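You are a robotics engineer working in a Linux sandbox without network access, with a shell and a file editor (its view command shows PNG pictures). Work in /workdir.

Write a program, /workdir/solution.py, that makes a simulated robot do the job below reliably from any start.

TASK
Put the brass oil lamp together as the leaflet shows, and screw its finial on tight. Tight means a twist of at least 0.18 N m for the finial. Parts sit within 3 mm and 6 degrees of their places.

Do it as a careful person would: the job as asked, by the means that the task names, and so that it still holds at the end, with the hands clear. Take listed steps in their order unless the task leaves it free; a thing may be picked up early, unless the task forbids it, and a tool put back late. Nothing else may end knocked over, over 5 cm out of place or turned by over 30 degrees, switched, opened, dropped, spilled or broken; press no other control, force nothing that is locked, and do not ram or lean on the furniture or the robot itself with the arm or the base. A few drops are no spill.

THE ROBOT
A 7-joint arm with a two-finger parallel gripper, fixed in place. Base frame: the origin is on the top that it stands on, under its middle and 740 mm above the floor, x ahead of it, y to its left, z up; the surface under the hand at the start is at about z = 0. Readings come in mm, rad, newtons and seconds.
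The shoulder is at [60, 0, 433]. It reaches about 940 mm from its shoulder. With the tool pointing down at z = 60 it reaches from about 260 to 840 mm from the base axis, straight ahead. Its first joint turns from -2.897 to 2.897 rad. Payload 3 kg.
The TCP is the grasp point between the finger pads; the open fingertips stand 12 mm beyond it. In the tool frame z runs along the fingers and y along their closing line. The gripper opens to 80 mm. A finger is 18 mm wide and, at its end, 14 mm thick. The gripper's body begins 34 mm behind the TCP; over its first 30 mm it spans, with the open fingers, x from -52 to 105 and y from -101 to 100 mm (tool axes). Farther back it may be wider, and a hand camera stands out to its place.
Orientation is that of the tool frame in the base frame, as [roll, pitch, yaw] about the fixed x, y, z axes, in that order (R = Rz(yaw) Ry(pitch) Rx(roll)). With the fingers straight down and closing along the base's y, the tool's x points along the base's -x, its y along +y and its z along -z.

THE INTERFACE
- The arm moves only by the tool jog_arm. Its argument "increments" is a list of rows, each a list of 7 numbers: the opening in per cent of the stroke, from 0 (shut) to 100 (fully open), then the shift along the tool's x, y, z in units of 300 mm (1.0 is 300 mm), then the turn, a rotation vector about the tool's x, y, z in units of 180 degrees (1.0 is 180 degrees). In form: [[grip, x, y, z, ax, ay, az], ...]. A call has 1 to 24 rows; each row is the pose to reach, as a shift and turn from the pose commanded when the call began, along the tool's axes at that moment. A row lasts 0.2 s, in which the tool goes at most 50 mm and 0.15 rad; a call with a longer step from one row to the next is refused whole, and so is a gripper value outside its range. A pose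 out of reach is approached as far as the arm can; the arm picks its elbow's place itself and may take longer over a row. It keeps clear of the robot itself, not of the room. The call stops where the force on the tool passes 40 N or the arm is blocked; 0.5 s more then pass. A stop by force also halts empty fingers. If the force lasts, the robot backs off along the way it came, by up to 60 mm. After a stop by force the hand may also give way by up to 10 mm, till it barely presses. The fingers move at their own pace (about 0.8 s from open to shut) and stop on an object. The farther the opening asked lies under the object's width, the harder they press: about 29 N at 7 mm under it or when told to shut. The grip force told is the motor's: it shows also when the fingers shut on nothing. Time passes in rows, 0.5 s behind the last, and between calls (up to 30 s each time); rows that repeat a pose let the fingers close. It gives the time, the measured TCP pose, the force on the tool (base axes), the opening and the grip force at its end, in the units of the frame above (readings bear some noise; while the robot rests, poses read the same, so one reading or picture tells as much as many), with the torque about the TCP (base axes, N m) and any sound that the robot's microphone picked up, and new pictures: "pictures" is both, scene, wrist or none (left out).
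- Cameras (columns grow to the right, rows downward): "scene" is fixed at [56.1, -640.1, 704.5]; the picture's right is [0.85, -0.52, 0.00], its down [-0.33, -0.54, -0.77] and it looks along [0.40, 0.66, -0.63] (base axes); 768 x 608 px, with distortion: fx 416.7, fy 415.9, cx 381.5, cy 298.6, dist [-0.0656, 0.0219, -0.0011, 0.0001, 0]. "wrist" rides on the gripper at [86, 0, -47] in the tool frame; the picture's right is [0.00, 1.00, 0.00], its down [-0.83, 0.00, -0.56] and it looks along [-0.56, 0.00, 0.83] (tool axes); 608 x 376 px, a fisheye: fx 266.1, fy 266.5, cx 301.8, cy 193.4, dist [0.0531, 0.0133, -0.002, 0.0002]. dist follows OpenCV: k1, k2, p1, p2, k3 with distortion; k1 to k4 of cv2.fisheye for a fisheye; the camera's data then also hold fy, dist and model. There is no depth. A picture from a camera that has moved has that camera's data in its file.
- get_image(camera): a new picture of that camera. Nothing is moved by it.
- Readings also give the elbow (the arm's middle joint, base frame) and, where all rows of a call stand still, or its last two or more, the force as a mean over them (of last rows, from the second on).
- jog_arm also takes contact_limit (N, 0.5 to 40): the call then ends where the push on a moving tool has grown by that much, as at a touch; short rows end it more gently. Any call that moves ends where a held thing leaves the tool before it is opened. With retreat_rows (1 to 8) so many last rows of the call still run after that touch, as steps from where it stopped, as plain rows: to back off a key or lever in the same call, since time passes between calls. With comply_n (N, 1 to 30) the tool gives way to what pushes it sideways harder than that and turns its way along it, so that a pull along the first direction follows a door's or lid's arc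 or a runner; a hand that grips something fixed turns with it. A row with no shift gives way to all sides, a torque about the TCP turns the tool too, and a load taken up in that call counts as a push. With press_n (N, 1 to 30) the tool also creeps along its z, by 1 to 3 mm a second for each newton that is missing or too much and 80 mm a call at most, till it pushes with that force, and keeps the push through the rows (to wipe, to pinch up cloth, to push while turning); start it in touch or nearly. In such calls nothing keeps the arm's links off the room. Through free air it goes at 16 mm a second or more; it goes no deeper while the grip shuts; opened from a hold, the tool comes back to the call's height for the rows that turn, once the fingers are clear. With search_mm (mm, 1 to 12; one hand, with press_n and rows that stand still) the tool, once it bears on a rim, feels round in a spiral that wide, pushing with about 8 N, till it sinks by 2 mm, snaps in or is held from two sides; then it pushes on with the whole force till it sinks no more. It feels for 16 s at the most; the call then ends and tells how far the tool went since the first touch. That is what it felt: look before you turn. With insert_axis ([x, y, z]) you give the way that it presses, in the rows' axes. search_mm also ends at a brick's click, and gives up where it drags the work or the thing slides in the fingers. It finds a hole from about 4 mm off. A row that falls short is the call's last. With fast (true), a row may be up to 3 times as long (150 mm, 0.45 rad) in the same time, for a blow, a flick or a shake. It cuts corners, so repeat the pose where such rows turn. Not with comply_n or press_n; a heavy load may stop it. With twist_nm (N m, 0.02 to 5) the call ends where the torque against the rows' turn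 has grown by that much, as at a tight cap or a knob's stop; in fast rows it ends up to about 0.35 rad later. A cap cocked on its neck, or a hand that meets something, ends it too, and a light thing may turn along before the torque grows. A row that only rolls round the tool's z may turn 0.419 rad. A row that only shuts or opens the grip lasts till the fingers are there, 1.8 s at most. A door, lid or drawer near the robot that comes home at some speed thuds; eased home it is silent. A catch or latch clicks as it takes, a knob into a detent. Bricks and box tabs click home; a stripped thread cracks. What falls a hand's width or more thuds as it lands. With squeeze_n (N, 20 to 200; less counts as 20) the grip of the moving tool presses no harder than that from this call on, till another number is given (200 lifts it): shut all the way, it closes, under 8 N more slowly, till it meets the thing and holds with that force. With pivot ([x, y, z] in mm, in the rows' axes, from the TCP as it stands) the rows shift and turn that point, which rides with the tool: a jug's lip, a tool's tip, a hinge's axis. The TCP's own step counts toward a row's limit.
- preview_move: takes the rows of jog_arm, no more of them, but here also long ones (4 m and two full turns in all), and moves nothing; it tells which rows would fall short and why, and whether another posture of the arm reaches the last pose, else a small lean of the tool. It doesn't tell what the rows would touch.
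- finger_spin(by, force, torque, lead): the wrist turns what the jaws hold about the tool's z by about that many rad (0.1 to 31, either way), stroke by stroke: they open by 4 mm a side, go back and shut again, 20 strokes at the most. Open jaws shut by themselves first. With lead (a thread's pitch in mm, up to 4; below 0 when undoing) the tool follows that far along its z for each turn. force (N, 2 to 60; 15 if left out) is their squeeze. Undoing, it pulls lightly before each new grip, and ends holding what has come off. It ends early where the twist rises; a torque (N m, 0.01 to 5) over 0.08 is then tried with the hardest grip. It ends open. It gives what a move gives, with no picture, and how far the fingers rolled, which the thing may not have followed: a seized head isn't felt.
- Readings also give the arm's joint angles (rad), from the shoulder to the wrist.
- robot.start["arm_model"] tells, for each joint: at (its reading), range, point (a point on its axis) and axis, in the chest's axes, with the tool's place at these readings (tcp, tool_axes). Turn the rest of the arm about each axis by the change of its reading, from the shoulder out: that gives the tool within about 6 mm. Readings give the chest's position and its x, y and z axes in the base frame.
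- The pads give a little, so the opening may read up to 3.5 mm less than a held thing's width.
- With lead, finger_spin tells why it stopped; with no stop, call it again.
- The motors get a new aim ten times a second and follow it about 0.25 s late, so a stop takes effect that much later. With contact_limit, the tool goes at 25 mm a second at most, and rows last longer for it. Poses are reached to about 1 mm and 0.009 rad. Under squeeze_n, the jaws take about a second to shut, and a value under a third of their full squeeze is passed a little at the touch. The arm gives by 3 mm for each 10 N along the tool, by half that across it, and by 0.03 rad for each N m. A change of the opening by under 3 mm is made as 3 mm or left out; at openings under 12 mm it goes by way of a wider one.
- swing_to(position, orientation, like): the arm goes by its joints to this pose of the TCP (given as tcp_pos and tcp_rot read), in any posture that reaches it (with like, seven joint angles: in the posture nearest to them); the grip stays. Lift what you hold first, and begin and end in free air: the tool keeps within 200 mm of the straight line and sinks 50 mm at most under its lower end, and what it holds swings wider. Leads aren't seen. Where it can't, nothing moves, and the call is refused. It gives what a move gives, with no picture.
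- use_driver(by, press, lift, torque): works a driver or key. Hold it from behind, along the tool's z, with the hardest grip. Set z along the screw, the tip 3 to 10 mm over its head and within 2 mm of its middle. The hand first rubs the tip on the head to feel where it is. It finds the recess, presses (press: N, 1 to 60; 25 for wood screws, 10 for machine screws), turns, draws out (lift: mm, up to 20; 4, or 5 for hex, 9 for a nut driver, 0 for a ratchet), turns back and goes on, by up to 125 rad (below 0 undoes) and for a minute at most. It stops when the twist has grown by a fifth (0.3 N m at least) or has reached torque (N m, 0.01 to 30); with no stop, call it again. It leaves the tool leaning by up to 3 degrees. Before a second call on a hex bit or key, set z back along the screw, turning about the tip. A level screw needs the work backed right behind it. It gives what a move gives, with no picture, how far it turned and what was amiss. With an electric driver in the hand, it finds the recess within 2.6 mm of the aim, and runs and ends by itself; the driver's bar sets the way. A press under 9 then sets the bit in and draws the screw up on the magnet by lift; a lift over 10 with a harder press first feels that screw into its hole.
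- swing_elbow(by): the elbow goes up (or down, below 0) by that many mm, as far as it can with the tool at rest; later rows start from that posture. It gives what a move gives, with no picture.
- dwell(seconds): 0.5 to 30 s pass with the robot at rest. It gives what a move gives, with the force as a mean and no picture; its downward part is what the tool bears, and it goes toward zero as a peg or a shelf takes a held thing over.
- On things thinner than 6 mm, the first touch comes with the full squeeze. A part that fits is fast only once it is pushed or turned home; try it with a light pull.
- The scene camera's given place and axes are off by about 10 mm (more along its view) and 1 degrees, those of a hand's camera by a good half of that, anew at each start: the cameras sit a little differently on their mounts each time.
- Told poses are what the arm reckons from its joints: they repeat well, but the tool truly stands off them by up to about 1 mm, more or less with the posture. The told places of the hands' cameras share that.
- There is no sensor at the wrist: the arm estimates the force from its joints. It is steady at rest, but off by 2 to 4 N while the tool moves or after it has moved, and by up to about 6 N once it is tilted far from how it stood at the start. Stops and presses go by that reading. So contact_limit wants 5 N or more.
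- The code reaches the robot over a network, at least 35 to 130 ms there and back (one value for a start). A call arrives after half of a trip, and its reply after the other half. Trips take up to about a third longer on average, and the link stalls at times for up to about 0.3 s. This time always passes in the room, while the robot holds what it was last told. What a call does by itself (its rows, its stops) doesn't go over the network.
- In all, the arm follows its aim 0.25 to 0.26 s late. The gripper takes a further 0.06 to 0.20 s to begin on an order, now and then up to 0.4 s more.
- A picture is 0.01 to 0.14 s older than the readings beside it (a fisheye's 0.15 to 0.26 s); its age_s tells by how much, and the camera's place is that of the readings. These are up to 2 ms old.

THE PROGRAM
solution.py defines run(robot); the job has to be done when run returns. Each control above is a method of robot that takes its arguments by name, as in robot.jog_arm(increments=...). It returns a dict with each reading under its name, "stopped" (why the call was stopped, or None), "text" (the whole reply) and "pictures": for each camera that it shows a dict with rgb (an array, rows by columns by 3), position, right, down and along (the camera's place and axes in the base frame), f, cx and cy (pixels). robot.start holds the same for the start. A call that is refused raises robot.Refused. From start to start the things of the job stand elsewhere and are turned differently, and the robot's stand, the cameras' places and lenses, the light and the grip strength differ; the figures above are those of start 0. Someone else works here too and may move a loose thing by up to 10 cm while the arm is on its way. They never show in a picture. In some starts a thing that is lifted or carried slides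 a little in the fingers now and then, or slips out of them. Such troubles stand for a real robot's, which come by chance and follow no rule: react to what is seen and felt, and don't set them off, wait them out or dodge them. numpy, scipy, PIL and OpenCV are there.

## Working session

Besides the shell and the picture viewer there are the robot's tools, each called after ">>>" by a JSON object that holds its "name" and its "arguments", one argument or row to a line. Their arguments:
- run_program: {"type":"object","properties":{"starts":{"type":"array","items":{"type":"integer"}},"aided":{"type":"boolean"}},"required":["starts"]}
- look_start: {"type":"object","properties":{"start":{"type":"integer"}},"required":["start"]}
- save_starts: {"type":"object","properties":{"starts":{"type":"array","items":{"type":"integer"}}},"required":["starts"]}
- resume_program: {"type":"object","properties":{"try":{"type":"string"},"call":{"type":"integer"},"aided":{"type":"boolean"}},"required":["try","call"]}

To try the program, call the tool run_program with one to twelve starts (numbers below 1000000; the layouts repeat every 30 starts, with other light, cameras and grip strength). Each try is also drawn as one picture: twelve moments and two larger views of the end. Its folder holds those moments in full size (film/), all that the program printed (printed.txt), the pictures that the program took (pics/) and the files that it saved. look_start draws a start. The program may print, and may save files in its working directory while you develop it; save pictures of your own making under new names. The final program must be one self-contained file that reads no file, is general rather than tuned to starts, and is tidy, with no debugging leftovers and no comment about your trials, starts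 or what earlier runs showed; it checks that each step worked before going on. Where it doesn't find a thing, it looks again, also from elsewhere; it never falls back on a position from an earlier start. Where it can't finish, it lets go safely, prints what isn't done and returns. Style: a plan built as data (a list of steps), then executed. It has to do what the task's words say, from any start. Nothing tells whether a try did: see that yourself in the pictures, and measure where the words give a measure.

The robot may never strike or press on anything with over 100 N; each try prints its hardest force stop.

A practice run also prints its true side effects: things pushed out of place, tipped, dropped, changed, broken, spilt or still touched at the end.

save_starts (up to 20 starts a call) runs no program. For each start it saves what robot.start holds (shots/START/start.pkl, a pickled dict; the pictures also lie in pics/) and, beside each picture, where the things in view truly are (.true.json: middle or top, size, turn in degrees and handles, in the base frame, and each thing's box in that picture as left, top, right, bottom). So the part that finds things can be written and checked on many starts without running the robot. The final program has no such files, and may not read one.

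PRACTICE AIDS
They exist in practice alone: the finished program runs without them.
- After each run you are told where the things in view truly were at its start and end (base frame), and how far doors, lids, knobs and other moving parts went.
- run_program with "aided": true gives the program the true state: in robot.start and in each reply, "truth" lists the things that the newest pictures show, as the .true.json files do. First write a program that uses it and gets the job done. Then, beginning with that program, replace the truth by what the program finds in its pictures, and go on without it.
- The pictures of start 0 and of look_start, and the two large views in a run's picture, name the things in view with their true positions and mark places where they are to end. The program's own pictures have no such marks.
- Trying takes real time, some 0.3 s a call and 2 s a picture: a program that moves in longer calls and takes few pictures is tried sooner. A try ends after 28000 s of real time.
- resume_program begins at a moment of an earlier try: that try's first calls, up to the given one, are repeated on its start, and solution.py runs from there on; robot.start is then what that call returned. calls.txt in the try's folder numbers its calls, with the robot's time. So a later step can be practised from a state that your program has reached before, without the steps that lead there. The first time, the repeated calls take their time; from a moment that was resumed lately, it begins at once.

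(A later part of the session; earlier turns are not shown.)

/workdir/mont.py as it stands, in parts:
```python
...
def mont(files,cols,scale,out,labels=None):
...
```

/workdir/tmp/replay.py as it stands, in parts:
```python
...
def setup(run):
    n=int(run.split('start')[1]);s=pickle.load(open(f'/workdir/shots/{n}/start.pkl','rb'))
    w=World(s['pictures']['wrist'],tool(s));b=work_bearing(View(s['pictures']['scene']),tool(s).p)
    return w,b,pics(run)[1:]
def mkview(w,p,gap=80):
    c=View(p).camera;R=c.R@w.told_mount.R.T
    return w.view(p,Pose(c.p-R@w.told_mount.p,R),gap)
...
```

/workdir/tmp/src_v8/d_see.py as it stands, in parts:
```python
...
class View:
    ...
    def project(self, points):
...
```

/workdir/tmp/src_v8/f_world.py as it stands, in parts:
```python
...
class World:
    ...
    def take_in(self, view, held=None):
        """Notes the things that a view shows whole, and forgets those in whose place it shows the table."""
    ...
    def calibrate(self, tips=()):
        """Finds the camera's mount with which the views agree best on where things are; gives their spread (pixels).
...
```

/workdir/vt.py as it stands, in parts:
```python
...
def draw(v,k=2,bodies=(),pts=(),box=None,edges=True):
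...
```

View /workdir/tmp/m.png

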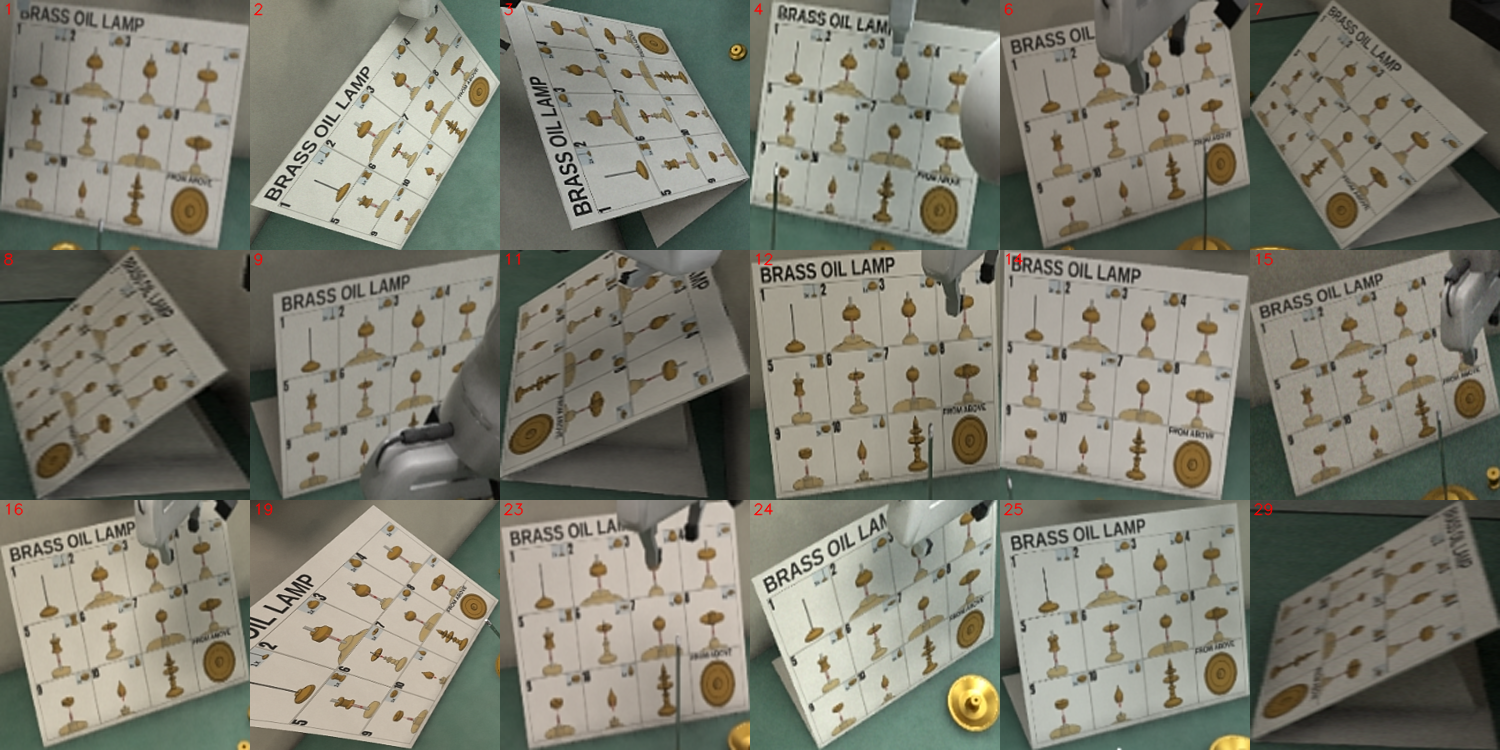

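>>> {"name": "run_program", "arguments": {
  "starts": [300,301,302,303,304,305,306,307,308,309,310,311],
  "aided": false
}}

```text
start 300: the program ran to its end; ended at 725 s after 301 calls; force stops 0; side effects: none; picture: runs/042_start300/film.png
truly, at the start (base frame, mm): lamp foot middle [405.0, 174.0, 103.0], turned 129.0 degrees; bell piece middle [381.0, -61.0, 9.0], turned -131.0 degrees; vase piece middle [825.0, 337.0, 15.0], turned -138.0 degrees; disc piece middle [288.0, -59.0, 6.0], turned -145.0 degrees; spool piece middle [502.0, 264.0, 12.0], turned -3.0 degrees; large oil dish middle [500.0, 13.0, 13.0], turned -8.0 degrees; ball piece middle [568.0, 121.0, 10.0], turned 75.0 degrees; small oil dish middle [567.0, 364.0, 11.0], turned 63.0 degrees; cone piece middle [269.0, -228.0, 6.0], turned -83.0 degrees; finial middle [732.0, 255.0, 14.0], turned 158.0 degrees; leaflet middle [684.0, -93.0, 133.0], turned -135.0 degrees
truly, at the end (base frame, mm): lamp foot middle [419.0, 116.0, 103.0], turned 130.0 degrees; bell piece middle [419.0, 116.0, 41.0], turned -121.0 degrees; vase piece middle [419.0, 115.0, 65.0], turned 82.0 degrees; disc piece middle [419.0, 116.0, 86.0], turned -115.0 degrees; spool piece middle [419.0, 116.0, 104.0], turned -70.0 degrees; large oil dish middle [419.0, 116.0, 129.0], turned -18.0 degrees; ball piece middle [418.0, 116.0, 152.0], turned 25.0 degrees; small oil dish middle [418.0, 116.0, 173.0], turned -18.0 degrees; cone piece middle [418.0, 116.0, 190.0], turned -40.0 degrees; finial middle [419.0, 116.0, 218.0], turned -110.0 degrees; leaflet middle [684.0, -93.0, 133.0], turned -135.0 degrees
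The lamp is put together and its finial is tight.

start 301: the program ran to its end; ended at 708 s after 371 calls; force stops 0; side effects: none; picture: runs/042_start301/film.png
truly, at the start (base frame, mm): lamp foot middle [406.0, 127.0, 103.0], turned 25.0 degrees; bell piece middle [570.0, 56.0, 9.0], turned 18.0 degrees; vase piece middle [530.0, 247.0, 15.0], turned 139.0 degrees; disc piece middle [681.0, 38.0, 6.0], turned 0.0 degrees; spool piece middle [471.0, 294.0, 12.0], turned 114.0 degrees; large oil dish middle [691.0, 271.0, 13.0], turned -6.0 degrees; ball piece middle [279.0, 108.0, 10.0], turned 99.0 degrees; small oil dish middle [348.0, 281.0, 11.0], turned 170.0 degrees; cone piece middle [710.0, 100.0, 6.0], turned 33.0 degrees; finial middle [204.0, 109.0, 14.0], turned -128.0 degrees; leaflet middle [424.0, 460.0, 133.0], turned -5.0 degrees
truly, at the end (base frame, mm): lamp foot middle [405.0, 51.0, 103.0], turned 26.0 degrees; bell piece middle [406.0, 51.0, 41.0], turned -12.0 degrees; vase piece middle [405.0, 51.0, 65.0], turned 157.0 degrees; disc piece middle [675.0, 93.0, 10.0], turned -5.0 degrees; spool piece middle [471.0, 294.0, 12.0], turned 114.0 degrees; large oil dish middle [691.0, 271.0, 13.0], turned -6.0 degrees; ball piece middle [279.0, 108.0, 10.0], turned 99.0 degrees; small oil dish middle [348.0, 281.0, 11.0], turned 170.0 degrees; cone piece middle [711.0, 100.0, 6.0], turned 33.0 degrees; finial middle [204.0, 109.0, 14.0], turned -128.0 degrees
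put the disc on the rod: the disc slipped out of the fingers
put the disc on the rod: the disc is nowhere to be seen
put the disc on the rod: the disc is nowhere to be seen
put the disc on the rod: the disc is nowhere to be seen
put the disc on the rod: the disc is nowhere to be seen
put the disc on the rod: the disc is nowhere to be seen
put the disc on the rod: the disc is nowhere to be seen
put the disc on the rod: the disc is nowhere to be seen
Stopped: a step did not work in 8 attempts. Not done: put the disc on the rod; put the spool on the rod; put the large dish on the rod; put the ball on the rod; put the small dish on the rod; put the cone on the rod; start the finial on its thread; screw the finial tight

start 302: the program ran to its end; ended at 806 s after 340 calls; force stops 0; side effects: none; picture: runs/042_start302/film.png
truly, at the start (base frame, mm): lamp foot middle [295.0, 228.0, 103.0], turned -8.0 degrees; bell piece middle [170.0, 165.0, 9.0], turned -98.0 degrees; vase piece middle [303.0, 551.0, 15.0], turned -122.0 degrees; disc piece middle [188.0, 37.0, 6.0], turned -53.0 degrees; spool piece middle [177.0, 462.0, 12.0], turned 18.0 degrees; large oil dish middle [345.0, 18.0, 13.0], turned 33.0 degrees; ball piece middle [184.0, 298.0, 10.0], turned 163.0 degrees; small oil dish middle [99.0, 261.0, 11.0], turned -88.0 degrees; cone piece middle [226.0, -114.0, 6.0], turned -125.0 degrees; finial middle [253.0, 331.0, 14.0], turned 14.0 degrees; leaflet middle [535.0, 334.0, 133.0], turned -94.0 degrees
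truly, at the end (base frame, mm): lamp foot middle [295.0, 228.0, 103.0], turned -8.0 degrees; bell piece middle [295.0, 228.0, 41.0], turned -59.0 degrees; vase piece middle [295.0, 228.0, 65.0], turned 134.0 degrees; disc piece middle [295.0, 228.0, 86.0], turned -34.0 degrees; large oil dish middle [295.0, 228.0, 129.0], turned 92.0 degrees; ball piece middle [296.0, 228.0, 152.0], turned 102.0 degrees; small oil dish middle [296.0, 228.0, 173.0], turned -138.0 degrees; cone piece middle [295.0, 228.0, 190.0], turned -56.0 degrees; finial middle [295.0, 228.0, 218.0], turned 168.0 degrees; leaflet middle [535.0, 334.0, 133.0], turned -94.0 degrees
start the finial on its thread: the finial slipped out of the fingers
The lamp is put together and its finial is tight.

start 303: the program ran to its end; ended at 825 s after 333 calls; force stops 0; side effects: none; picture: runs/042_start303/film.png
truly, at the start (base frame, mm): lamp foot middle [143.0, -283.0, 103.0], turned 101.0 degrees; bell piece middle [-98.0, -320.0, 9.0], turned 135.0 degrees; vase piece middle [188.0, -529.0, 15.0], turned -94.0 degrees; disc piece middle [33.0, -365.0, 6.0], turned -52.0 degrees; spool piece middle [7.0, -421.0, 12.0], turned -135.0 degrees; large oil dish middle [-263.0, -113.0, 13.0], turned 51.0 degrees; ball piece middle [74.0, -429.0, 10.0], turned -169.0 degrees; small oil dish middle [363.0, -675.0, 11.0], turned -140.0 degrees; cone piece middle [51.0, -497.0, 6.0], turned -22.0 degrees; finial middle [320.0, -320.0, 14.0], turned 59.0 degrees; leaflet middle [-215.0, -501.0, 133.0], turned 136.0 degrees
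truly, at the end (base frame, mm): lamp foot middle [145.0, -282.0, 103.0], turned 99.0 degrees; bell piece middle [144.0, -281.0, 41.0], turned 121.0 degrees; vase piece middle [144.0, -281.0, 65.0], turned -177.0 degrees; disc piece middle [144.0, -281.0, 86.0], turned -100.0 degrees; large oil dish middle [145.0, -281.0, 129.0], turned 89.0 degrees; ball piece middle [144.0, -281.0, 152.0], turned 138.0 degrees; small oil dish middle [144.0, -282.0, 173.0], turned 78.0 degrees; cone piece middle [144.0, -282.0, 190.0], turned -94.0 degrees; finial middle [145.0, -282.0, 218.0], turned 96.0 degrees; leaflet middle [-215.0, -501.0, 133.0], turned 136.0 degrees
put the disc on the rod: the disc slipped out of the fingers
The lamp is put together and its finial is tight.

start 304: the program ran to its end; ended at 295 s after 133 calls; force stops 0; side effects: none; picture: runs/042_start304/film.png
truly, at the start (base frame, mm): lamp foot middle [413.0, -227.0, 103.0], turned -98.0 degrees; bell piece middle [174.0, -225.0, 9.0], turned 175.0 degrees; vase piece middle [660.0, -119.0, 15.0], turned -131.0 degrees; disc piece middle [242.0, -399.0, 6.0], turned -29.0 degrees; spool piece middle [546.0, -114.0, 12.0], turned 132.0 degrees; large oil dish middle [40.0, -265.0, 13.0], turned 13.0 degrees; ball piece middle [355.0, -100.0, 10.0], turned 93.0 degrees; small oil dish middle [256.0, -167.0, 11.0], turned 104.0 degrees; cone piece middle [206.0, -281.0, 6.0], turned -3.0 degrees; finial middle [613.0, -357.0, 14.0], turned 130.0 degrees
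truly, at the end (base frame, mm): lamp foot middle [413.0, -227.0, 103.0], turned -98.0 degrees; vase piece middle [413.0, -227.0, 65.0], turned 159.0 degrees; disc piece middle [297.0, -429.0, 6.0], turned -52.0 degrees; spool piece middle [546.0, -114.0, 12.0], turned 132.0 degrees; large oil dish middle [40.0, -265.0, 13.0], turned 13.0 degrees; small oil dish middle [256.0, -167.0, 11.0], turned 104.0 degrees; cone piece middle [206.0, -281.0, 6.0], turned -3.0 degrees; finial middle [613.0, -357.0, 14.0], turned 130.0 degrees; leaflet middle [304.0, -550.0, 133.0], turned -179.0 degrees
put the disc on the rod: the disc slipped out of the fingers
put the disc on the rod: there is no room to pick the disc up
put the disc on the rod: there is no room to pick the disc up
put the disc on the rod: there is no room to pick the disc up
put the disc on the rod: there is no room to pick the disc up
put the disc on the rod: there is no room to pick the disc up
put the disc on the rod: there is no room to pick the disc up
put the disc on the rod: there is no room to pick the disc up
Stopped: a step did not work in 8 attempts. Not done: put the disc on the rod; put the spool on the rod; put the large dish on the rod; put the ball on the rod; put the small dish on the rod; put the cone on the rod; start the finial on its thread; screw the finial tight

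start 305: the program ran to its end; ended at 747 s after 310 calls; force stops 0; side effects: none; picture: runs/042_start305/film.png
truly, at the start (base frame, mm): lamp foot middle [411.0, 189.0, 103.0], turned 158.0 degrees; bell piece middle [674.0, 97.0, 9.0], turned 16.0 degrees; vase piece middle [523.0, 16.0, 15.0], turned -3.0 degrees; disc piece middle [537.0, 168.0, 6.0], turned -14.0 degrees; spool piece middle [253.0, 227.0, 12.0], turned -27.0 degrees; large oil dish middle [651.0, 228.0, 13.0], turned 91.0 degrees; ball piece middle [285.0, 171.0, 10.0], turned -40.0 degrees; small oil dish middle [164.0, 267.0, 11.0], turned 91.0 degrees; cone piece middle [815.0, 159.0, 6.0], turned 121.0 degrees; finial middle [346.0, 29.0, 14.0], turned 13.0 degrees
truly, at the end (base frame, mm): lamp foot middle [407.0, 188.0, 103.0], turned 153.0 degrees; bell piece middle [407.0, 187.0, 41.0], turned -4.0 degrees; vase piece middle [407.0, 188.0, 65.0], turned 7.0 degrees; disc piece middle [407.0, 188.0, 86.0], turned -48.0 degrees; spool piece middle [407.0, 187.0, 104.0], turned -62.0 degrees; large oil dish middle [407.0, 188.0, 129.0], turned 126.0 degrees; ball piece middle [407.0, 188.0, 152.0], turned -104.0 degrees; small oil dish middle [407.0, 188.0, 173.0], turned 96.0 degrees; cone piece middle [407.0, 188.0, 190.0], turned 26.0 degrees; finial middle [407.0, 188.0, 218.0], turned -104.0 degrees; leaflet middle [342.0, 457.0, 133.0], turned -2.0 degrees
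The lamp is put together and its finial is tight.

start 306: the program ran to its end; ended at 805 s after 358 calls; force stops 0; side effects: none; picture: runs/042_start306/film.png
truly, at the start (base frame, mm): lamp foot middle [448.0, -29.0, 103.0], turned 43.0 degrees; bell piece middle [340.0, 5.0, 9.0], turned -141.0 degrees; vase piece middle [519.0, 110.0, 15.0], turned 100.0 degrees; disc piece middle [243.0, -1.0, 6.0], turned 2.0 degrees; spool piece middle [371.0, -108.0, 12.0], turned 53.0 degrees; large oil dish middle [286.0, -187.0, 13.0], turned -137.0 degrees; ball piece middle [602.0, 70.0, 10.0], turned 50.0 degrees; small oil dish middle [356.0, 157.0, 11.0], turned 149.0 degrees; cone piece middle [217.0, -303.0, 6.0], turned 62.0 degrees; finial middle [676.0, 73.0, 14.0], turned 49.0 degrees; leaflet middle [654.0, -156.0, 133.0], turned -133.0 degrees
truly, at the end (base frame, mm): lamp foot middle [448.0, -29.0, 103.0], turned 43.0 degrees; bell piece middle [448.0, -29.0, 41.0], turned 160.0 degrees; vase piece middle [447.0, -29.0, 65.0], turned 29.0 degrees; disc piece middle [447.0, -29.0, 86.0], turned -28.0 degrees; spool piece middle [447.0, -29.0, 104.0], turned 112.0 degrees; large oil dish middle [447.0, -30.0, 129.0], turned -122.0 degrees; ball piece middle [448.0, -29.0, 152.0], turned -21.0 degrees; small oil dish middle [448.0, -29.0, 173.0], turned 79.0 degrees; cone piece middle [447.0, -29.0, 190.0], turned 81.0 degrees; finial middle [448.0, -29.0, 218.0], turned -112.0 degrees; leaflet middle [654.0, -156.0, 133.0], turned -133.0 degrees
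The lamp is put together and its finial is tight.

start 307: the program ran to its end; ended at 796 s after 347 calls; force stops 0; side effects: none; picture: runs/042_start307/film.png
truly, at the start (base frame, mm): lamp foot middle [393.0, -45.0, 103.0], turned -160.0 degrees; bell piece middle [291.0, -122.0, 9.0], turned -144.0 degrees; vase piece middle [443.0, 254.0, 15.0], turned 71.0 degrees; disc piece middle [127.0, -249.0, 6.0], turned -140.0 degrees; spool piece middle [598.0, 41.0, 12.0], turned 44.0 degrees; large oil dish middle [265.0, -243.0, 13.0], turned -143.0 degrees; ball piece middle [675.0, 25.0, 10.0], turned -129.0 degrees; small oil dish middle [455.0, 103.0, 11.0], turned -95.0 degrees; cone piece middle [213.0, -387.0, 6.0], turned -50.0 degrees; finial middle [503.0, 209.0, 14.0], turned 65.0 degrees
truly, at the end (base frame, mm): lamp foot middle [390.0, -45.0, 103.0], turned -163.0 degrees; bell piece middle [391.0, -45.0, 41.0], turned -1.0 degrees; vase piece middle [390.0, -45.0, 65.0], turned -62.0 degrees; disc piece middle [391.0, -45.0, 86.0], turned -94.0 degrees; large oil dish middle [390.0, -44.0, 129.0], turned -27.0 degrees; ball piece middle [391.0, -45.0, 152.0], turned 157.0 degrees; small oil dish middle [390.0, -45.0, 173.0], turned 161.0 degrees; cone piece middle [390.0, -45.0, 190.0], turned -44.0 degrees; finial middle [390.0, -45.0, 218.0], turned 118.0 degrees; leaflet middle [556.0, -219.0, 133.0], turned -136.0 degrees
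The lamp is put together and its finial is tight.

start 308: the program ran to its end; ended at 840 s after 389 calls; force stops 0; side effects: none; picture: runs/042_start308/film.png
truly, at the start (base frame, mm): lamp foot middle [575.0, 161.0, 103.0], turned 140.0 degrees; bell piece middle [255.0, 96.0, 9.0], turned -140.0 degrees; vase piece middle [469.0, 87.0, 15.0], turned 122.0 degrees; disc piece middle [311.0, 155.0, 6.0], turned -173.0 degrees; spool piece middle [432.0, 456.0, 12.0], turned 69.0 degrees; large oil dish middle [401.0, -21.0, 13.0], turned -148.0 degrees; ball piece middle [431.0, 354.0, 10.0], turned -119.0 degrees; small oil dish middle [611.0, 312.0, 11.0], turned 73.0 degrees; cone piece middle [469.0, -143.0, 6.0], turned 4.0 degrees; finial middle [738.0, 303.0, 14.0], turned -114.0 degrees
truly, at the end (base frame, mm): lamp foot middle [575.0, 161.0, 103.0], turned 140.0 degrees; bell piece middle [575.0, 161.0, 41.0], turned -146.0 degrees; vase piece middle [575.0, 161.0, 65.0], turned 171.0 degrees; disc piece middle [575.0, 161.0, 86.0], turned 165.0 degrees; spool piece middle [575.0, 161.0, 104.0], turned -2.0 degrees; large oil dish middle [575.0, 161.0, 129.0], turned -158.0 degrees; ball piece middle [575.0, 161.0, 152.0], turned 171.0 degrees; small oil dish middle [575.0, 161.0, 173.0], turned 2.0 degrees; cone piece middle [575.0, 161.0, 190.0], turned 92.0 degrees; finial middle [575.0, 161.0, 218.0], turned 46.0 degrees; leaflet middle [731.0, -3.0, 133.0], turned -136.0 degrees
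put the disc on the rod: the disc slipped out of the fingers
put the small dish on the rod: the small dish slipped out of the fingers
The lamp is put together and its finial is tight.

start 309: the program ran to its end; ended at 758 s after 335 calls; force stops 0; side effects: none; picture: runs/042_start309/film.png
truly, at the start (base frame, mm): lamp foot middle [238.0, 399.0, 103.0], turned -167.0 degrees; bell piece middle [184.0, 135.0, 9.0], turned -68.0 degrees; vase piece middle [469.0, 615.0, 15.0], turned -133.0 degrees; disc piece middle [131.0, 266.0, 6.0], turned 28.0 degrees; spool piece middle [318.0, 552.0, 12.0], turned 4.0 degrees; large oil dish middle [326.0, 131.0, 13.0], turned -94.0 degrees; ball piece middle [229.0, 591.0, 10.0], turned 114.0 degrees; small oil dish middle [173.0, 684.0, 11.0], turned -61.0 degrees; cone piece middle [324.0, 9.0, 6.0], turned -114.0 degrees; finial middle [267.0, 702.0, 14.0], turned 136.0 degrees; leaflet middle [543.0, 263.0, 133.0], turned -84.0 degrees
truly, at the end (base frame, mm): lamp foot middle [238.0, 399.0, 103.0], turned -167.0 degrees; bell piece middle [238.0, 400.0, 41.0], turned -28.0 degrees; vase piece middle [238.0, 400.0, 65.0], turned 152.0 degrees; disc piece middle [239.0, 399.0, 86.0], turned -2.0 degrees; large oil dish middle [239.0, 399.0, 129.0], turned -75.0 degrees; ball piece middle [239.0, 400.0, 152.0], turned 43.0 degrees; small oil dish middle [239.0, 400.0, 173.0], turned -162.0 degrees; cone piece middle [239.0, 399.0, 190.0], turned -75.0 degrees; finial middle [238.0, 399.0, 218.0], turned -100.0 degrees; leaflet middle [543.0, 263.0, 133.0], turned -84.0 degrees
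The lamp is put together and its finial is tight.

start 310: the program ran to its end; ended at 754 s after 339 calls; force stops 0; side effects: none; picture: runs/042_start310/film.png
truly, at the start (base frame, mm): lamp foot middle [533.0, 465.0, 103.0], turned 13.0 degrees; bell piece middle [269.0, 27.0, 9.0], turned -133.0 degrees; vase piece middle [352.0, 305.0, 15.0], turned -65.0 degrees; disc piece middle [296.0, 191.0, 6.0], turned -142.0 degrees; spool piece middle [662.0, 422.0, 12.0], turned 51.0 degrees; large oil dish middle [392.0, 43.0, 13.0], turned -135.0 degrees; ball piece middle [441.0, 385.0, 10.0], turned 125.0 degrees; small oil dish middle [561.0, 200.0, 11.0], turned -34.0 degrees; cone piece middle [511.0, 100.0, 6.0], turned -171.0 degrees; finial middle [474.0, 284.0, 14.0], turned -169.0 degrees
truly, at the end (base frame, mm): lamp foot middle [533.0, 465.0, 103.0], turned 13.0 degrees; bell piece middle [533.0, 466.0, 41.0], turned -23.0 degrees; vase piece middle [533.0, 466.0, 65.0], turned -73.0 degrees; disc piece middle [533.0, 466.0, 86.0], turned -83.0 degrees; large oil dish middle [533.0, 465.0, 129.0], turned -45.0 degrees; ball piece middle [534.0, 465.0, 152.0], turned 95.0 degrees; small oil dish middle [533.0, 465.0, 173.0], turned -25.0 degrees; cone piece middle [533.0, 466.0, 190.0], turned -173.0 degrees; finial middle [533.0, 465.0, 218.0], turned 72.0 degrees
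The lamp is put together and its finial is tight.

start 311: the program ran to its end; ended at 831 s after 344 calls; force stops 0; side effects: none; picture: runs/042_start311/film.png
truly, at the start (base frame, mm): lamp foot middle [447.0, 14.0, 103.0], turned -161.0 degrees; bell piece middle [264.0, 109.0, 9.0], turned -175.0 degrees; vase piece middle [606.0, 300.0, 15.0], turned -2.0 degrees; disc piece middle [316.0, 185.0, 6.0], turned 166.0 degrees; spool piece middle [355.0, 129.0, 12.0], turned 161.0 degrees; large oil dish middle [210.0, -200.0, 13.0], turned 168.0 degrees; ball piece middle [590.0, 178.0, 10.0], turned 146.0 degrees; small oil dish middle [340.0, -88.0, 11.0], turned -47.0 degrees; cone piece middle [419.0, -117.0, 6.0], turned -134.0 degrees; finial middle [553.0, 96.0, 14.0], turned -72.0 degrees; leaflet middle [577.0, -215.0, 133.0], turned -129.0 degrees
truly, at the end (base frame, mm): lamp foot middle [447.0, 14.0, 103.0], turned -161.0 degrees; bell piece middle [447.0, 14.0, 41.0], turned 155.0 degrees; vase piece middle [447.0, 14.0, 65.0], turned -83.0 degrees; disc piece middle [447.0, 14.0, 86.0], turned 105.0 degrees; spool piece middle [447.0, 14.0, 104.0], turned 110.0 degrees; large oil dish middle [446.0, 15.0, 129.0], turned -143.0 degrees; ball piece middle [447.0, 14.0, 152.0], turned 76.0 degrees; small oil dish middle [447.0, 14.0, 173.0], turned -8.0 degrees; cone piece middle [447.0, 14.0, 190.0], turned 26.0 degrees; finial middle [447.0, 14.0, 218.0], turned 0.0 degrees; leaflet middle [577.0, -215.0, 133.0], turned -129.0 degrees
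The lamp is put together and its finial is tight.
```

```bash
cd /workdir && grep -h "slipped" runs/0[2-4]*/printed.txt | sed 's/.*: //' | sort | uniq -c; for r in runs/0[2-4]*; do n=$(grep -c slipped $r/printed.txt); [ $n -gt 0 ] && echo $r $(grep slipped $r/printed.txt | sed 's/.*: the //; s/ slipped.*//' | tr '\n' ','); done; grep -h "held thing left" runs/0[2-4]*/trace.txt | cut -c1-150; ls runs/042_start301 runs/042_start301/pics | head -30; cat tmp/replay.py
```

```text
      2 the ball slipped out of the fingers
      2 the bell slipped out of the fingers
      4 the cone slipped out of the fingers
      8 the disc slipped out of the fingers
      7 the finial slipped out of the fingers
      4 the large dish slipped out of the fingers
      6 the small dish slipped out of the fingers
      6 the spool slipped out of the fingers
      5 the vase slipped out of the fingers
runs/025_start5 disc,
runs/027_start2 spool,spool,large dish,
runs/027_start22 finial,finial,
runs/027_start5 small dish,small dish,
runs/030_start6 finial,
runs/032_start16 finial,
runs/032_start17 large dish,
runs/032_start19 cone,
runs/032_start20 small dish,
runs/032_start21 spool,
runs/032_start29 spool,
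runs/033_start20 cone,
runs/033_start6 vase,
runs/034_start122 bell,
runs/034_start123 bell,
runs/034_start124 vase,
runs/034_start129 disc,disc,ball,finial,
runs/034_start131 ball,
runs/034_start132 cone,
runs/034_start133 spool,large dish,
runs/035_start226 disc,
runs/035_start228 spool,
runs/035_start229 vase,
runs/035_start233 cone,
runs/041_start237 finial,
runs/041_start238 vase,vase,small dish,small dish,
runs/041_start259 large dish,
runs/042_start301 disc,
runs/042_start302 finial,
runs/042_start303 disc,
runs/042_start304 disc,
runs/042_start308 disc,small dish,
 152.4   ! jog_arm thread>fetch>take>leave>move tcp [544.5 209.4  62.8] gap 9.7 F [1.5, 0.3, -0.5] stopped in row 6: the held thing left the tool; the
 206.3   ! jog_arm thread>fetch>take>leave>move tcp [157.1 497.   61.3] gap 0.0 F [-0.2, 0.3, 1.4] stopped in row 6: the held thing left the tool; the
 245.3   ! swing_to thread>enter>sight>visit>travel tcp [246.8 508.5 146.7] gap 0.0 F [2.9, 1.1, 2.9] the held thing left the tool; the commanded pose
 439.7   ! jog_arm thread>fetch>take>leave>move tcp [372.   -5.2  62.5] gap 0.0 F [0.6, -0.6, -1.3] stopped in row 5: the held thing left the tool; th
 492.5   ! jog_arm start_thread>fetch>stand_up>take>leave>move tcp [206.7 476.9  79.9] gap 0.0 F [0.6, 1.0, -0.3] stopped in row 7: the held thing lef
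 612.8   ! jog_arm start_thread>fetch>stand_up>take>leave>move tcp [-27.4 455.8  97.6] gap 0.0 F [2.0, 0.3, -1.1] stopped in row 8: the held thing lef
 317.9   ! jog_arm thread>fetch>take>leave>move tcp [191.4 267.   56.7] gap 0.0 F [1.7, 0.5, -1.3] stopped in row 4: the held thing left the tool; the
 351.8   ! jog_arm thread>fetch>take>leave>move tcp [204.5 267.5  63.6] gap 0.0 F [0.5, -0.2, -1.2] stopped in row 5: the held thing left the tool; th
 477.1   ! jog_arm start_thread>fetch>take>leave>move tcp [535.7 207.  121.3] gap 0.0 F [-0.4, 1.1, 0.3] stopped in row 10: the held thing left the to
 817.1   ! jog_arm screw_tight tcp [527.5 123.1 213.8] gap 0.0 F [-4.6, -8.1, -0.4] stopped in row 6: the held thing left the tool; the commanded pose
 848.9   ! jog_arm screw_tight tcp [525.8 126.8 213.7] gap 0.0 F [-7.0, -7.3, -0.6] stopped in row 6: the held thing left the tool; the commanded pose
 443.6   ! jog_arm start_thread>fetch>take>leave>move tcp [381.4 114.9 131.6] gap 0.0 F [2.1, 1.2, -0.8] stopped in row 11: the held thing left the to
 248.9   ! jog_arm thread>fetch>take>leave>move tcp [ 338.  -178.1   62.1] gap 0.0 F [-0.6, 0.9, 0.3] stopped in row 5: the held thing left the tool; 
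 427.8   ! jog_arm thread>fetch>take>leave>move tcp [394.5 186.3  81.3] gap 0.0 F [-1.9, 0.6, -0.5] stopped in row 8: the held thing left the tool; th
 346.1   ! jog_arm thread>fetch>take>leave>move tcp [700.2 154.4 116.9] gap 0.0 F [-0.3, 0.5, 1.2] stopped in row 9: the held thing left the tool; the
1151.0   ! jog_arm screw_tight tcp [503.  262.9 214.3] gap 0.0 F [5.2, -3.1, -1.4] stopped in row 8: the held thing left the tool; the commanded pose 
 215.4   ! jog_arm thread>fetch>take>leave>move tcp [411.4  20.2  51.8] gap 0.0 F [0.4, -0.8, -1.3] stopped in row 4: the held thing left the tool; th
 791.1   ! jog_arm screw_tight tcp [458.9  36.9 215.3] gap 0.0 F [-0.7, -8.9, -3.5] stopped in row 7: the held thing left the tool; the commanded pose
 879.1   ! jog_arm screw_tight tcp [448.   38.4 212.8] gap 0.0 F [-8.3, -4.3, -3.0] stopped in row 5: the held thing left the tool; the commanded pose
 729.5   ! jog_arm screw_tight tcp [473.7 127.6 213.2] gap 0.0 F [-4.0, -6.4, -3.6] stopped in row 8: the held thing left the tool; the commanded pose
 207.3   ! swing_to thread>enter>sight>visit>travel tcp [539.9 259.  168. ] gap 0.0 F [4.3, -5.0, 5.0] the held thing left the tool; the commanded pos
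 438.8   ! jog_arm thread>fetch>take>leave>move tcp [ 392.4 -167.3   78.1] gap 0.0 F [-1.3, 0.7, 0.6] stopped in row 6: the held thing left the tool; 
1144.1   ! jog_arm screw_tight tcp [391.6 222.9 216.2] gap 0.0 F [6.2, -3.5, -1.6] stopped in row 6: the held thing left the tool; the commanded pose 
 136.2   ! jog_arm thread>fetch>take>leave>move tcp [595.3 169.6  53.9] gap 0.0 F [-0.8, -3.1, -2.6] stopped in row 5: the held thing left the tool; t
  53.4   ! jog_arm thread>fetch>take>leave>move tcp [179.1 163.3  64.7] gap 5.1 F [-1.7, -0.6, -0.9] stopped in row 5: the held thing left the tool; t
  51.4   ! jog_arm thread>fetch>take>leave>move tcp [ -66.2 -377.3   90.6] gap 0.0 F [-1.7, -2.1, -1.1] stopped in row 9: the held thing left the tool
 109.2   ! jog_arm thread>fetch>take>leave>move tcp [668.4 -77.8  63.1] gap 0.0 F [-0.6, 1.2, 0.6] stopped in row 6: the held thing left the tool; the
 169.3   ! jog_arm thread>fetch>take>leave>move tcp [122.8 310.   67.1] gap 15.3 F [0.6, -2.2, -2.3] stopped in row 6: the held thing left the tool; t
 202.4   ! jog_arm thread>fetch>take>leave>move tcp [137.5 292.6  98.3] gap 2.7 F [0.0, -1.6, -1.9] stopped in row 7: the held thing left the tool; th
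 383.2   ! jog_arm thread>fetch>take>leave>move tcp [196.4 601.8  53.7] gap 0.0 F [2.5, -0.7, 0.2] stopped in row 5: the held thing left the tool; the
 548.1   ! jog_arm start_thread>fetch>stand_up>take>leave>move tcp [275.3 689.5  63.9] gap 0.0 F [-0.3, -1.6, 0.1] stopped in row 5: the held thing le
 308.6   ! jog_arm thread>fetch>take>leave>move tcp [578.2 234.9  83. ] gap 0.0 F [-1.3, 0.5, 0.0] stopped in row 8: the held thing left the tool; the
 415.3   ! jog_arm thread>fetch>take>leave>move tcp [388.9 -47.7  49.5] gap 0.0 F [2.8, 1.7, -1.0] stopped in row 4: the held thing left the tool; the
 204.9   ! jog_arm thread>fetch>take>leave>move tcp [620.2 324.  106.1] gap 0.0 F [-0.9, -1.6, -2.2] stopped in row 12: the held thing left the tool; 
 324.9   ! swing_to thread>enter>sight>visit>travel tcp [ 280.9 -224.3  130.2] gap 0.0 F [1.5, 0.4, -0.2] the held thing left the tool; the commanded 
 559.9   ! swing_to start_thread>enter>sight>visit>travel tcp [512.1  74.6 218.3] gap 0.0 F [3.4, -0.7, 1.4] the held thing left the tool; the command
 151.1   ! jog_arm thread>fetch>take>leave>move tcp [619.  279.2 106.5] gap 4.3 F [-1.7, -0.6, 0.6] stopped in row 11: the held thing left the tool; t
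 350.3   ! jog_arm thread>fetch>take>leave>move tcp [279.9 388.1  79. ] gap 0.0 F [-0.4, 1.4, -0.3] stopped in row 8: the held thing left the tool; th
 662.7   ! jog_arm thread>fetch>take>leave>move tcp [687.6 309.9  92.5] gap 0.0 F [-3.3, 0.7, -1.3] stopped in row 8: the held thing left the tool; th
 726.8   ! jog_arm thread>fetch>take>leave>move tcp [703.6 284.5  77.9] gap 0.0 F [-1.1, 2.3, -1.6] stopped in row 7: the held thing left the tool; th
 297.2   ! jog_arm thread>fetch>take>leave>move tcp [273.1 345.1 113.1] gap 0.0 F [0.4, -1.4, 0.8] stopped in row 11: the held thing left the tool; th
runs/042_start301:
calls.txt
film
film.png
pics
printed.txt
solution.py

runs/042_start301/pics:
000_scene.json
000_scene.png
000_wrist.json
000_wrist.png
003_wrist.json
003_wrist.png
006_wrist.json
006_wrist.png
008_wrist.json
008_wrist.png
012_wrist.json
012_wrist.png
014_wrist.json
014_wrist.png
017_wrist.json
017_wrist.png
023_wrist.json
023_wrist.png
026_wrist.json
026_wrist.png
030_wrist.json
import sys; sys.path.insert(0,'/workdir')
from vt import *
import json,glob,core
np.set_printoptions(precision=2,suppress=True,linewidth=200)
def pics(run):
    out=[]
    for f in sorted(glob.glob(f'/workdir/runs/{run}/pics/*_wrist.png')):
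        d=json.load(open(f[:-3]+'json'));d['rgb']=cv2.imread(f)[...,::-1].copy();d['n']=int(f.split('/')[-1][:3]);out.append(d)
    return out
def setup(run):
    n=int(run.split('start')[1]);s=pickle.load(open(f'/workdir/shots/{n}/start.pkl','rb'))
    w=World(s['pictures']['wrist'],tool(s));b=work_bearing(View(s['pictures']['scene']),tool(s).p)
    return w,b,pics(run)[1:]
def mkview(w,p,gap=80):
    c=View(p).camera;R=c.R@w.told_mount.R.T
    return w.view(p,Pose(c.p-R@w.told_mount.p,R),gap)
if __name__=='__main__':
    w,b,P=setup(sys.argv[1]);print('bearing',b)
    for p in P[:7]:
        v=mkview(w,p);w.take_in(v);w.views.append(v);print(p['n'],v.tool.p,[k.name for k in w.named])
        if len(w.views) in(3,7) and FOOT in w.named:
            print('cal',w.calibrate(),[k.name for k in w.named],w.find_leaflet(b))
    ims=[]
    for v in w.views[:4]:
        ims+=[draw(v,1),np.dstack([v.paper*255,v.green*255,v.brass*255]).astype(np.uint8)]
    mont(ims,2,1,'/workdir/tmp/m.png')
```

View /workdir/runs/042_start301/film.png

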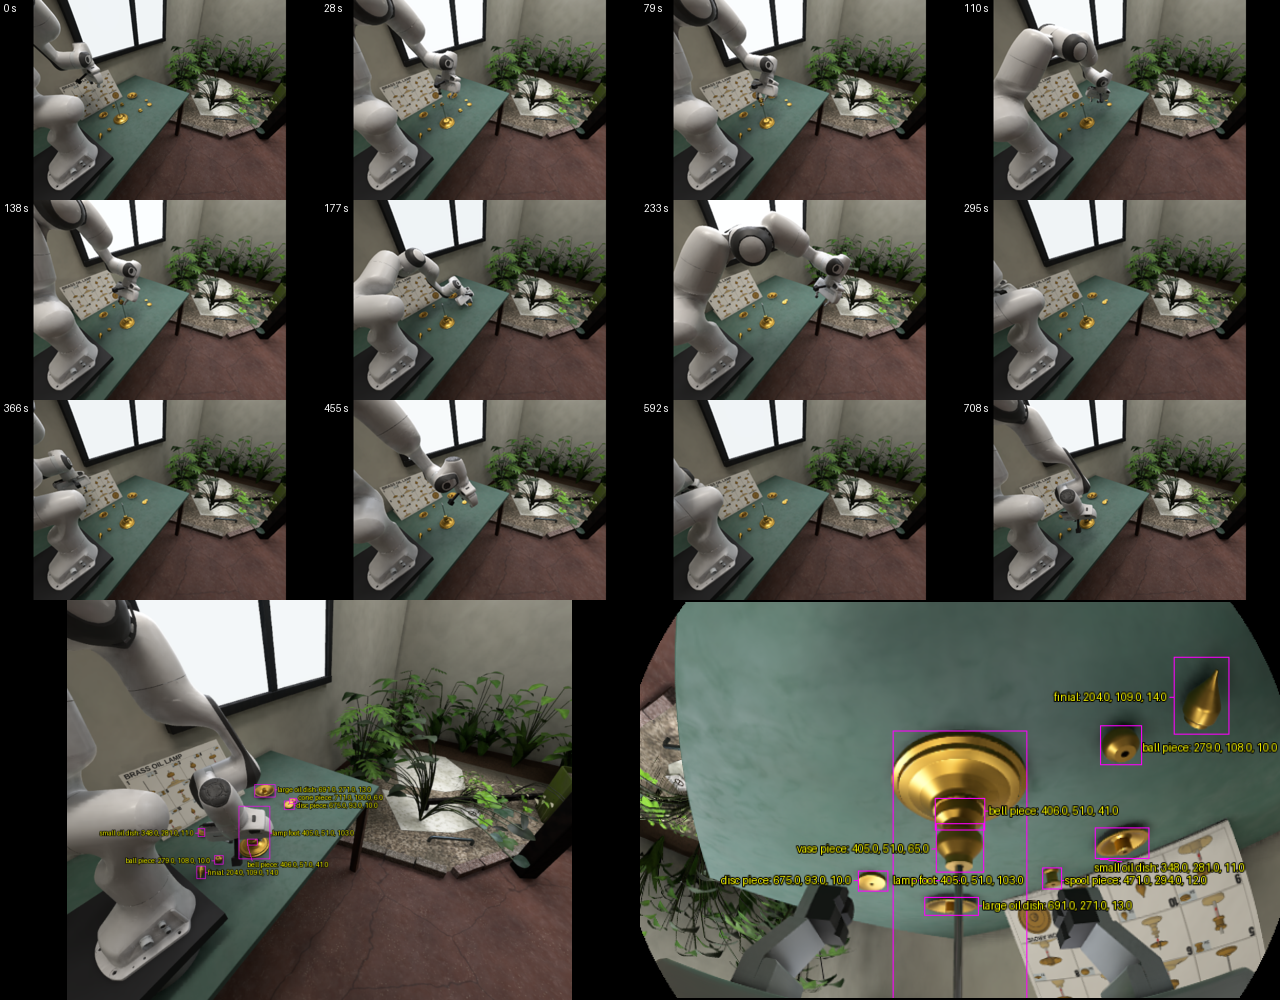

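View /workdir/runs/042_start304/film.png

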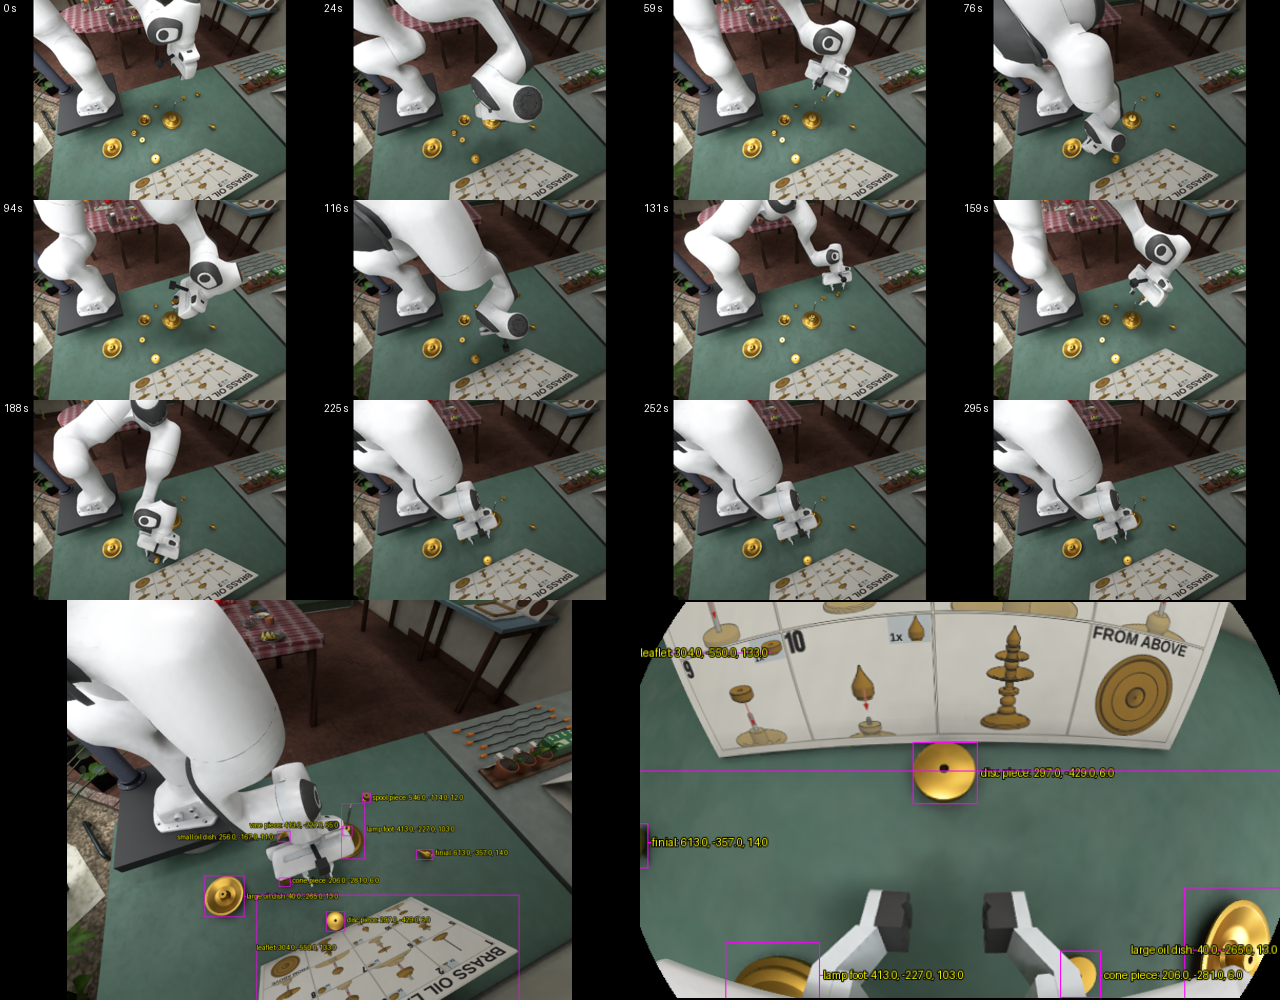

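```bash
cd /workdir && grep -n "held thing\|wrist" runs/042_start301/calls.txt | sed -n 18,40p | cut -c1-170; ls runs/042_start301/pics/*wrist.png | tr '\n' ' ' | sed 's#runs/042_start301/pics/##g'
```

```text
000_wrist.png 003_wrist.png 006_wrist.png 008_wrist.png 012_wrist.png 014_wrist.png 017_wrist.png 023_wrist.png 026_wrist.png 030_wrist.png 035_wrist.png 049_wrist.png 055_wrist.png 058_wrist.png 061_wrist.png 067_wrist.png 080_wrist.png 086_wrist.png 088_wrist.png 092_wrist.png 100_wrist.png 102_wrist.png 106_wrist.png 109_wrist.png 113_wrist.png 115_wrist.png 118_wrist.png 123_wrist.png 125_wrist.png 127_wrist.png 130_wrist.png 132_wrist.png 141_wrist.png 145_wrist.png 150_wrist.png 156_wrist.png 159_wrist.png 161_wrist.png 167_wrist.png 172_wrist.png 175_wrist.png 177_wrist.png 179_wrist.png 181_wrist.png 186_wrist.png 191_wrist.png 197_wrist.png 200_wrist.png 203_wrist.png 206_wrist.png 209_wrist.png 215_wrist.png 217_wrist.png 221_wrist.png 223_wrist.png 225_wrist.png 231_wrist.png 237_wrist.png 239_wrist.png 241_wrist.png 243_wrist.png 246_wrist.png 248_wrist.png 252_wrist.png 254_wrist.png 256_wrist.png 258_wrist.png 261_wrist.png 267_wrist.png 286_wrist.png 292_wrist.png 295_wrist.png 297_wrist.png 299_wrist.png 301_wrist.png 307_wrist.png 309_wrist.png 311_wrist.png 314_wrist.png 316_wrist.png 322_wrist.png 327_wrist.png 335_wrist.png 343_wrist.png 346_wrist.png 348_wrist.png 351_wrist.png 355_wrist.png 357_wrist.png 359_wrist.png 361_wrist.png 363_wrist.png 369_wrist.png 371_wrist.png 377_wrist.png 380_wrist.png 383_wrist.png 385_wrist.png 388_wrist.png 394_wrist.png 396_wrist.png 398_wrist.png 400_wrist.png 402_wrist.png 405_wrist.png 412_wrist.png 417_wrist.png 
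```

>>> {"name": "save_starts", "arguments": {
  "starts": [301,304]
}}

```text
shots/301: start.pkl, pics/000_scene.true.json, pics/000_wrist.true.json
shots/304: start.pkl, pics/000_scene.true.json, pics/000_wrist.true.json
```

```bash
cd /workdir && sed -n 84,112p runs/042_start301/calls.txt | cut -c1-150; cat > tmp/v301.py <<'E'
import sys; sys.path.insert(0,'/workdir'); sys.path.insert(0,'/workdir/tmp')
from replay import *
w,b,P=setup('042_start301')
for p in P[:6]:
    v=mkview(w,p);w.take_in(v);w.views.append(v)
print(w.calibrate())
ims=[];lab=[]
for p in P:
    if p['n'] in (86,88,92,100,102,106,109,113,115,118,123,125):
        v=mkview(w,p);c=v.project(np.array([690,90,8.]))
        if not(0<c[0]<608 and 0<c[1]<376): c=np.array([304,188])
        ims.append(draw(v,3,box=(c[0]-60,c[1]-55,c[0]+60,c[1]+55)));lab.append((p['n'],int(v.camera.p[2])))
mont(ims,4,1,'tmp/m.png',lab)
E
OMP_NUM_THREADS=1 python tmp/v301.py
```

```text
84 201.6 s swing_to
85 204.1 s swing_to
86 205.1 s jog_arm
87 207.4 s swing_to
88 209.2 s swing_to
89 210.1 s jog_arm
90 212.7 s swing_to
91 213.6 s jog_arm
92 215.9 s swing_to
93 217.5 s swing_to
94 218.4 s jog_arm
95 221.1 s swing_to
96 224.0 s swing_to
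97 225.3 s swing_to
98 226.2 s jog_arm
99 228.6 s swing_to
100 230.2 s jog_arm
101 232.2 s swing_to
102 233.1 s jog_arm
103 235.8 s swing_to
104 236.7 s jog_arm
105 239.0 s swing_to
106 239.9 s jog_arm
107 241.9 s jog_arm
108 245.3 s swing_to
109 246.4 s swing_to
110 247.5 s swing_to
111 248.9 s swing_to
112 250.8 s swing_to
0.09324304836447084
```

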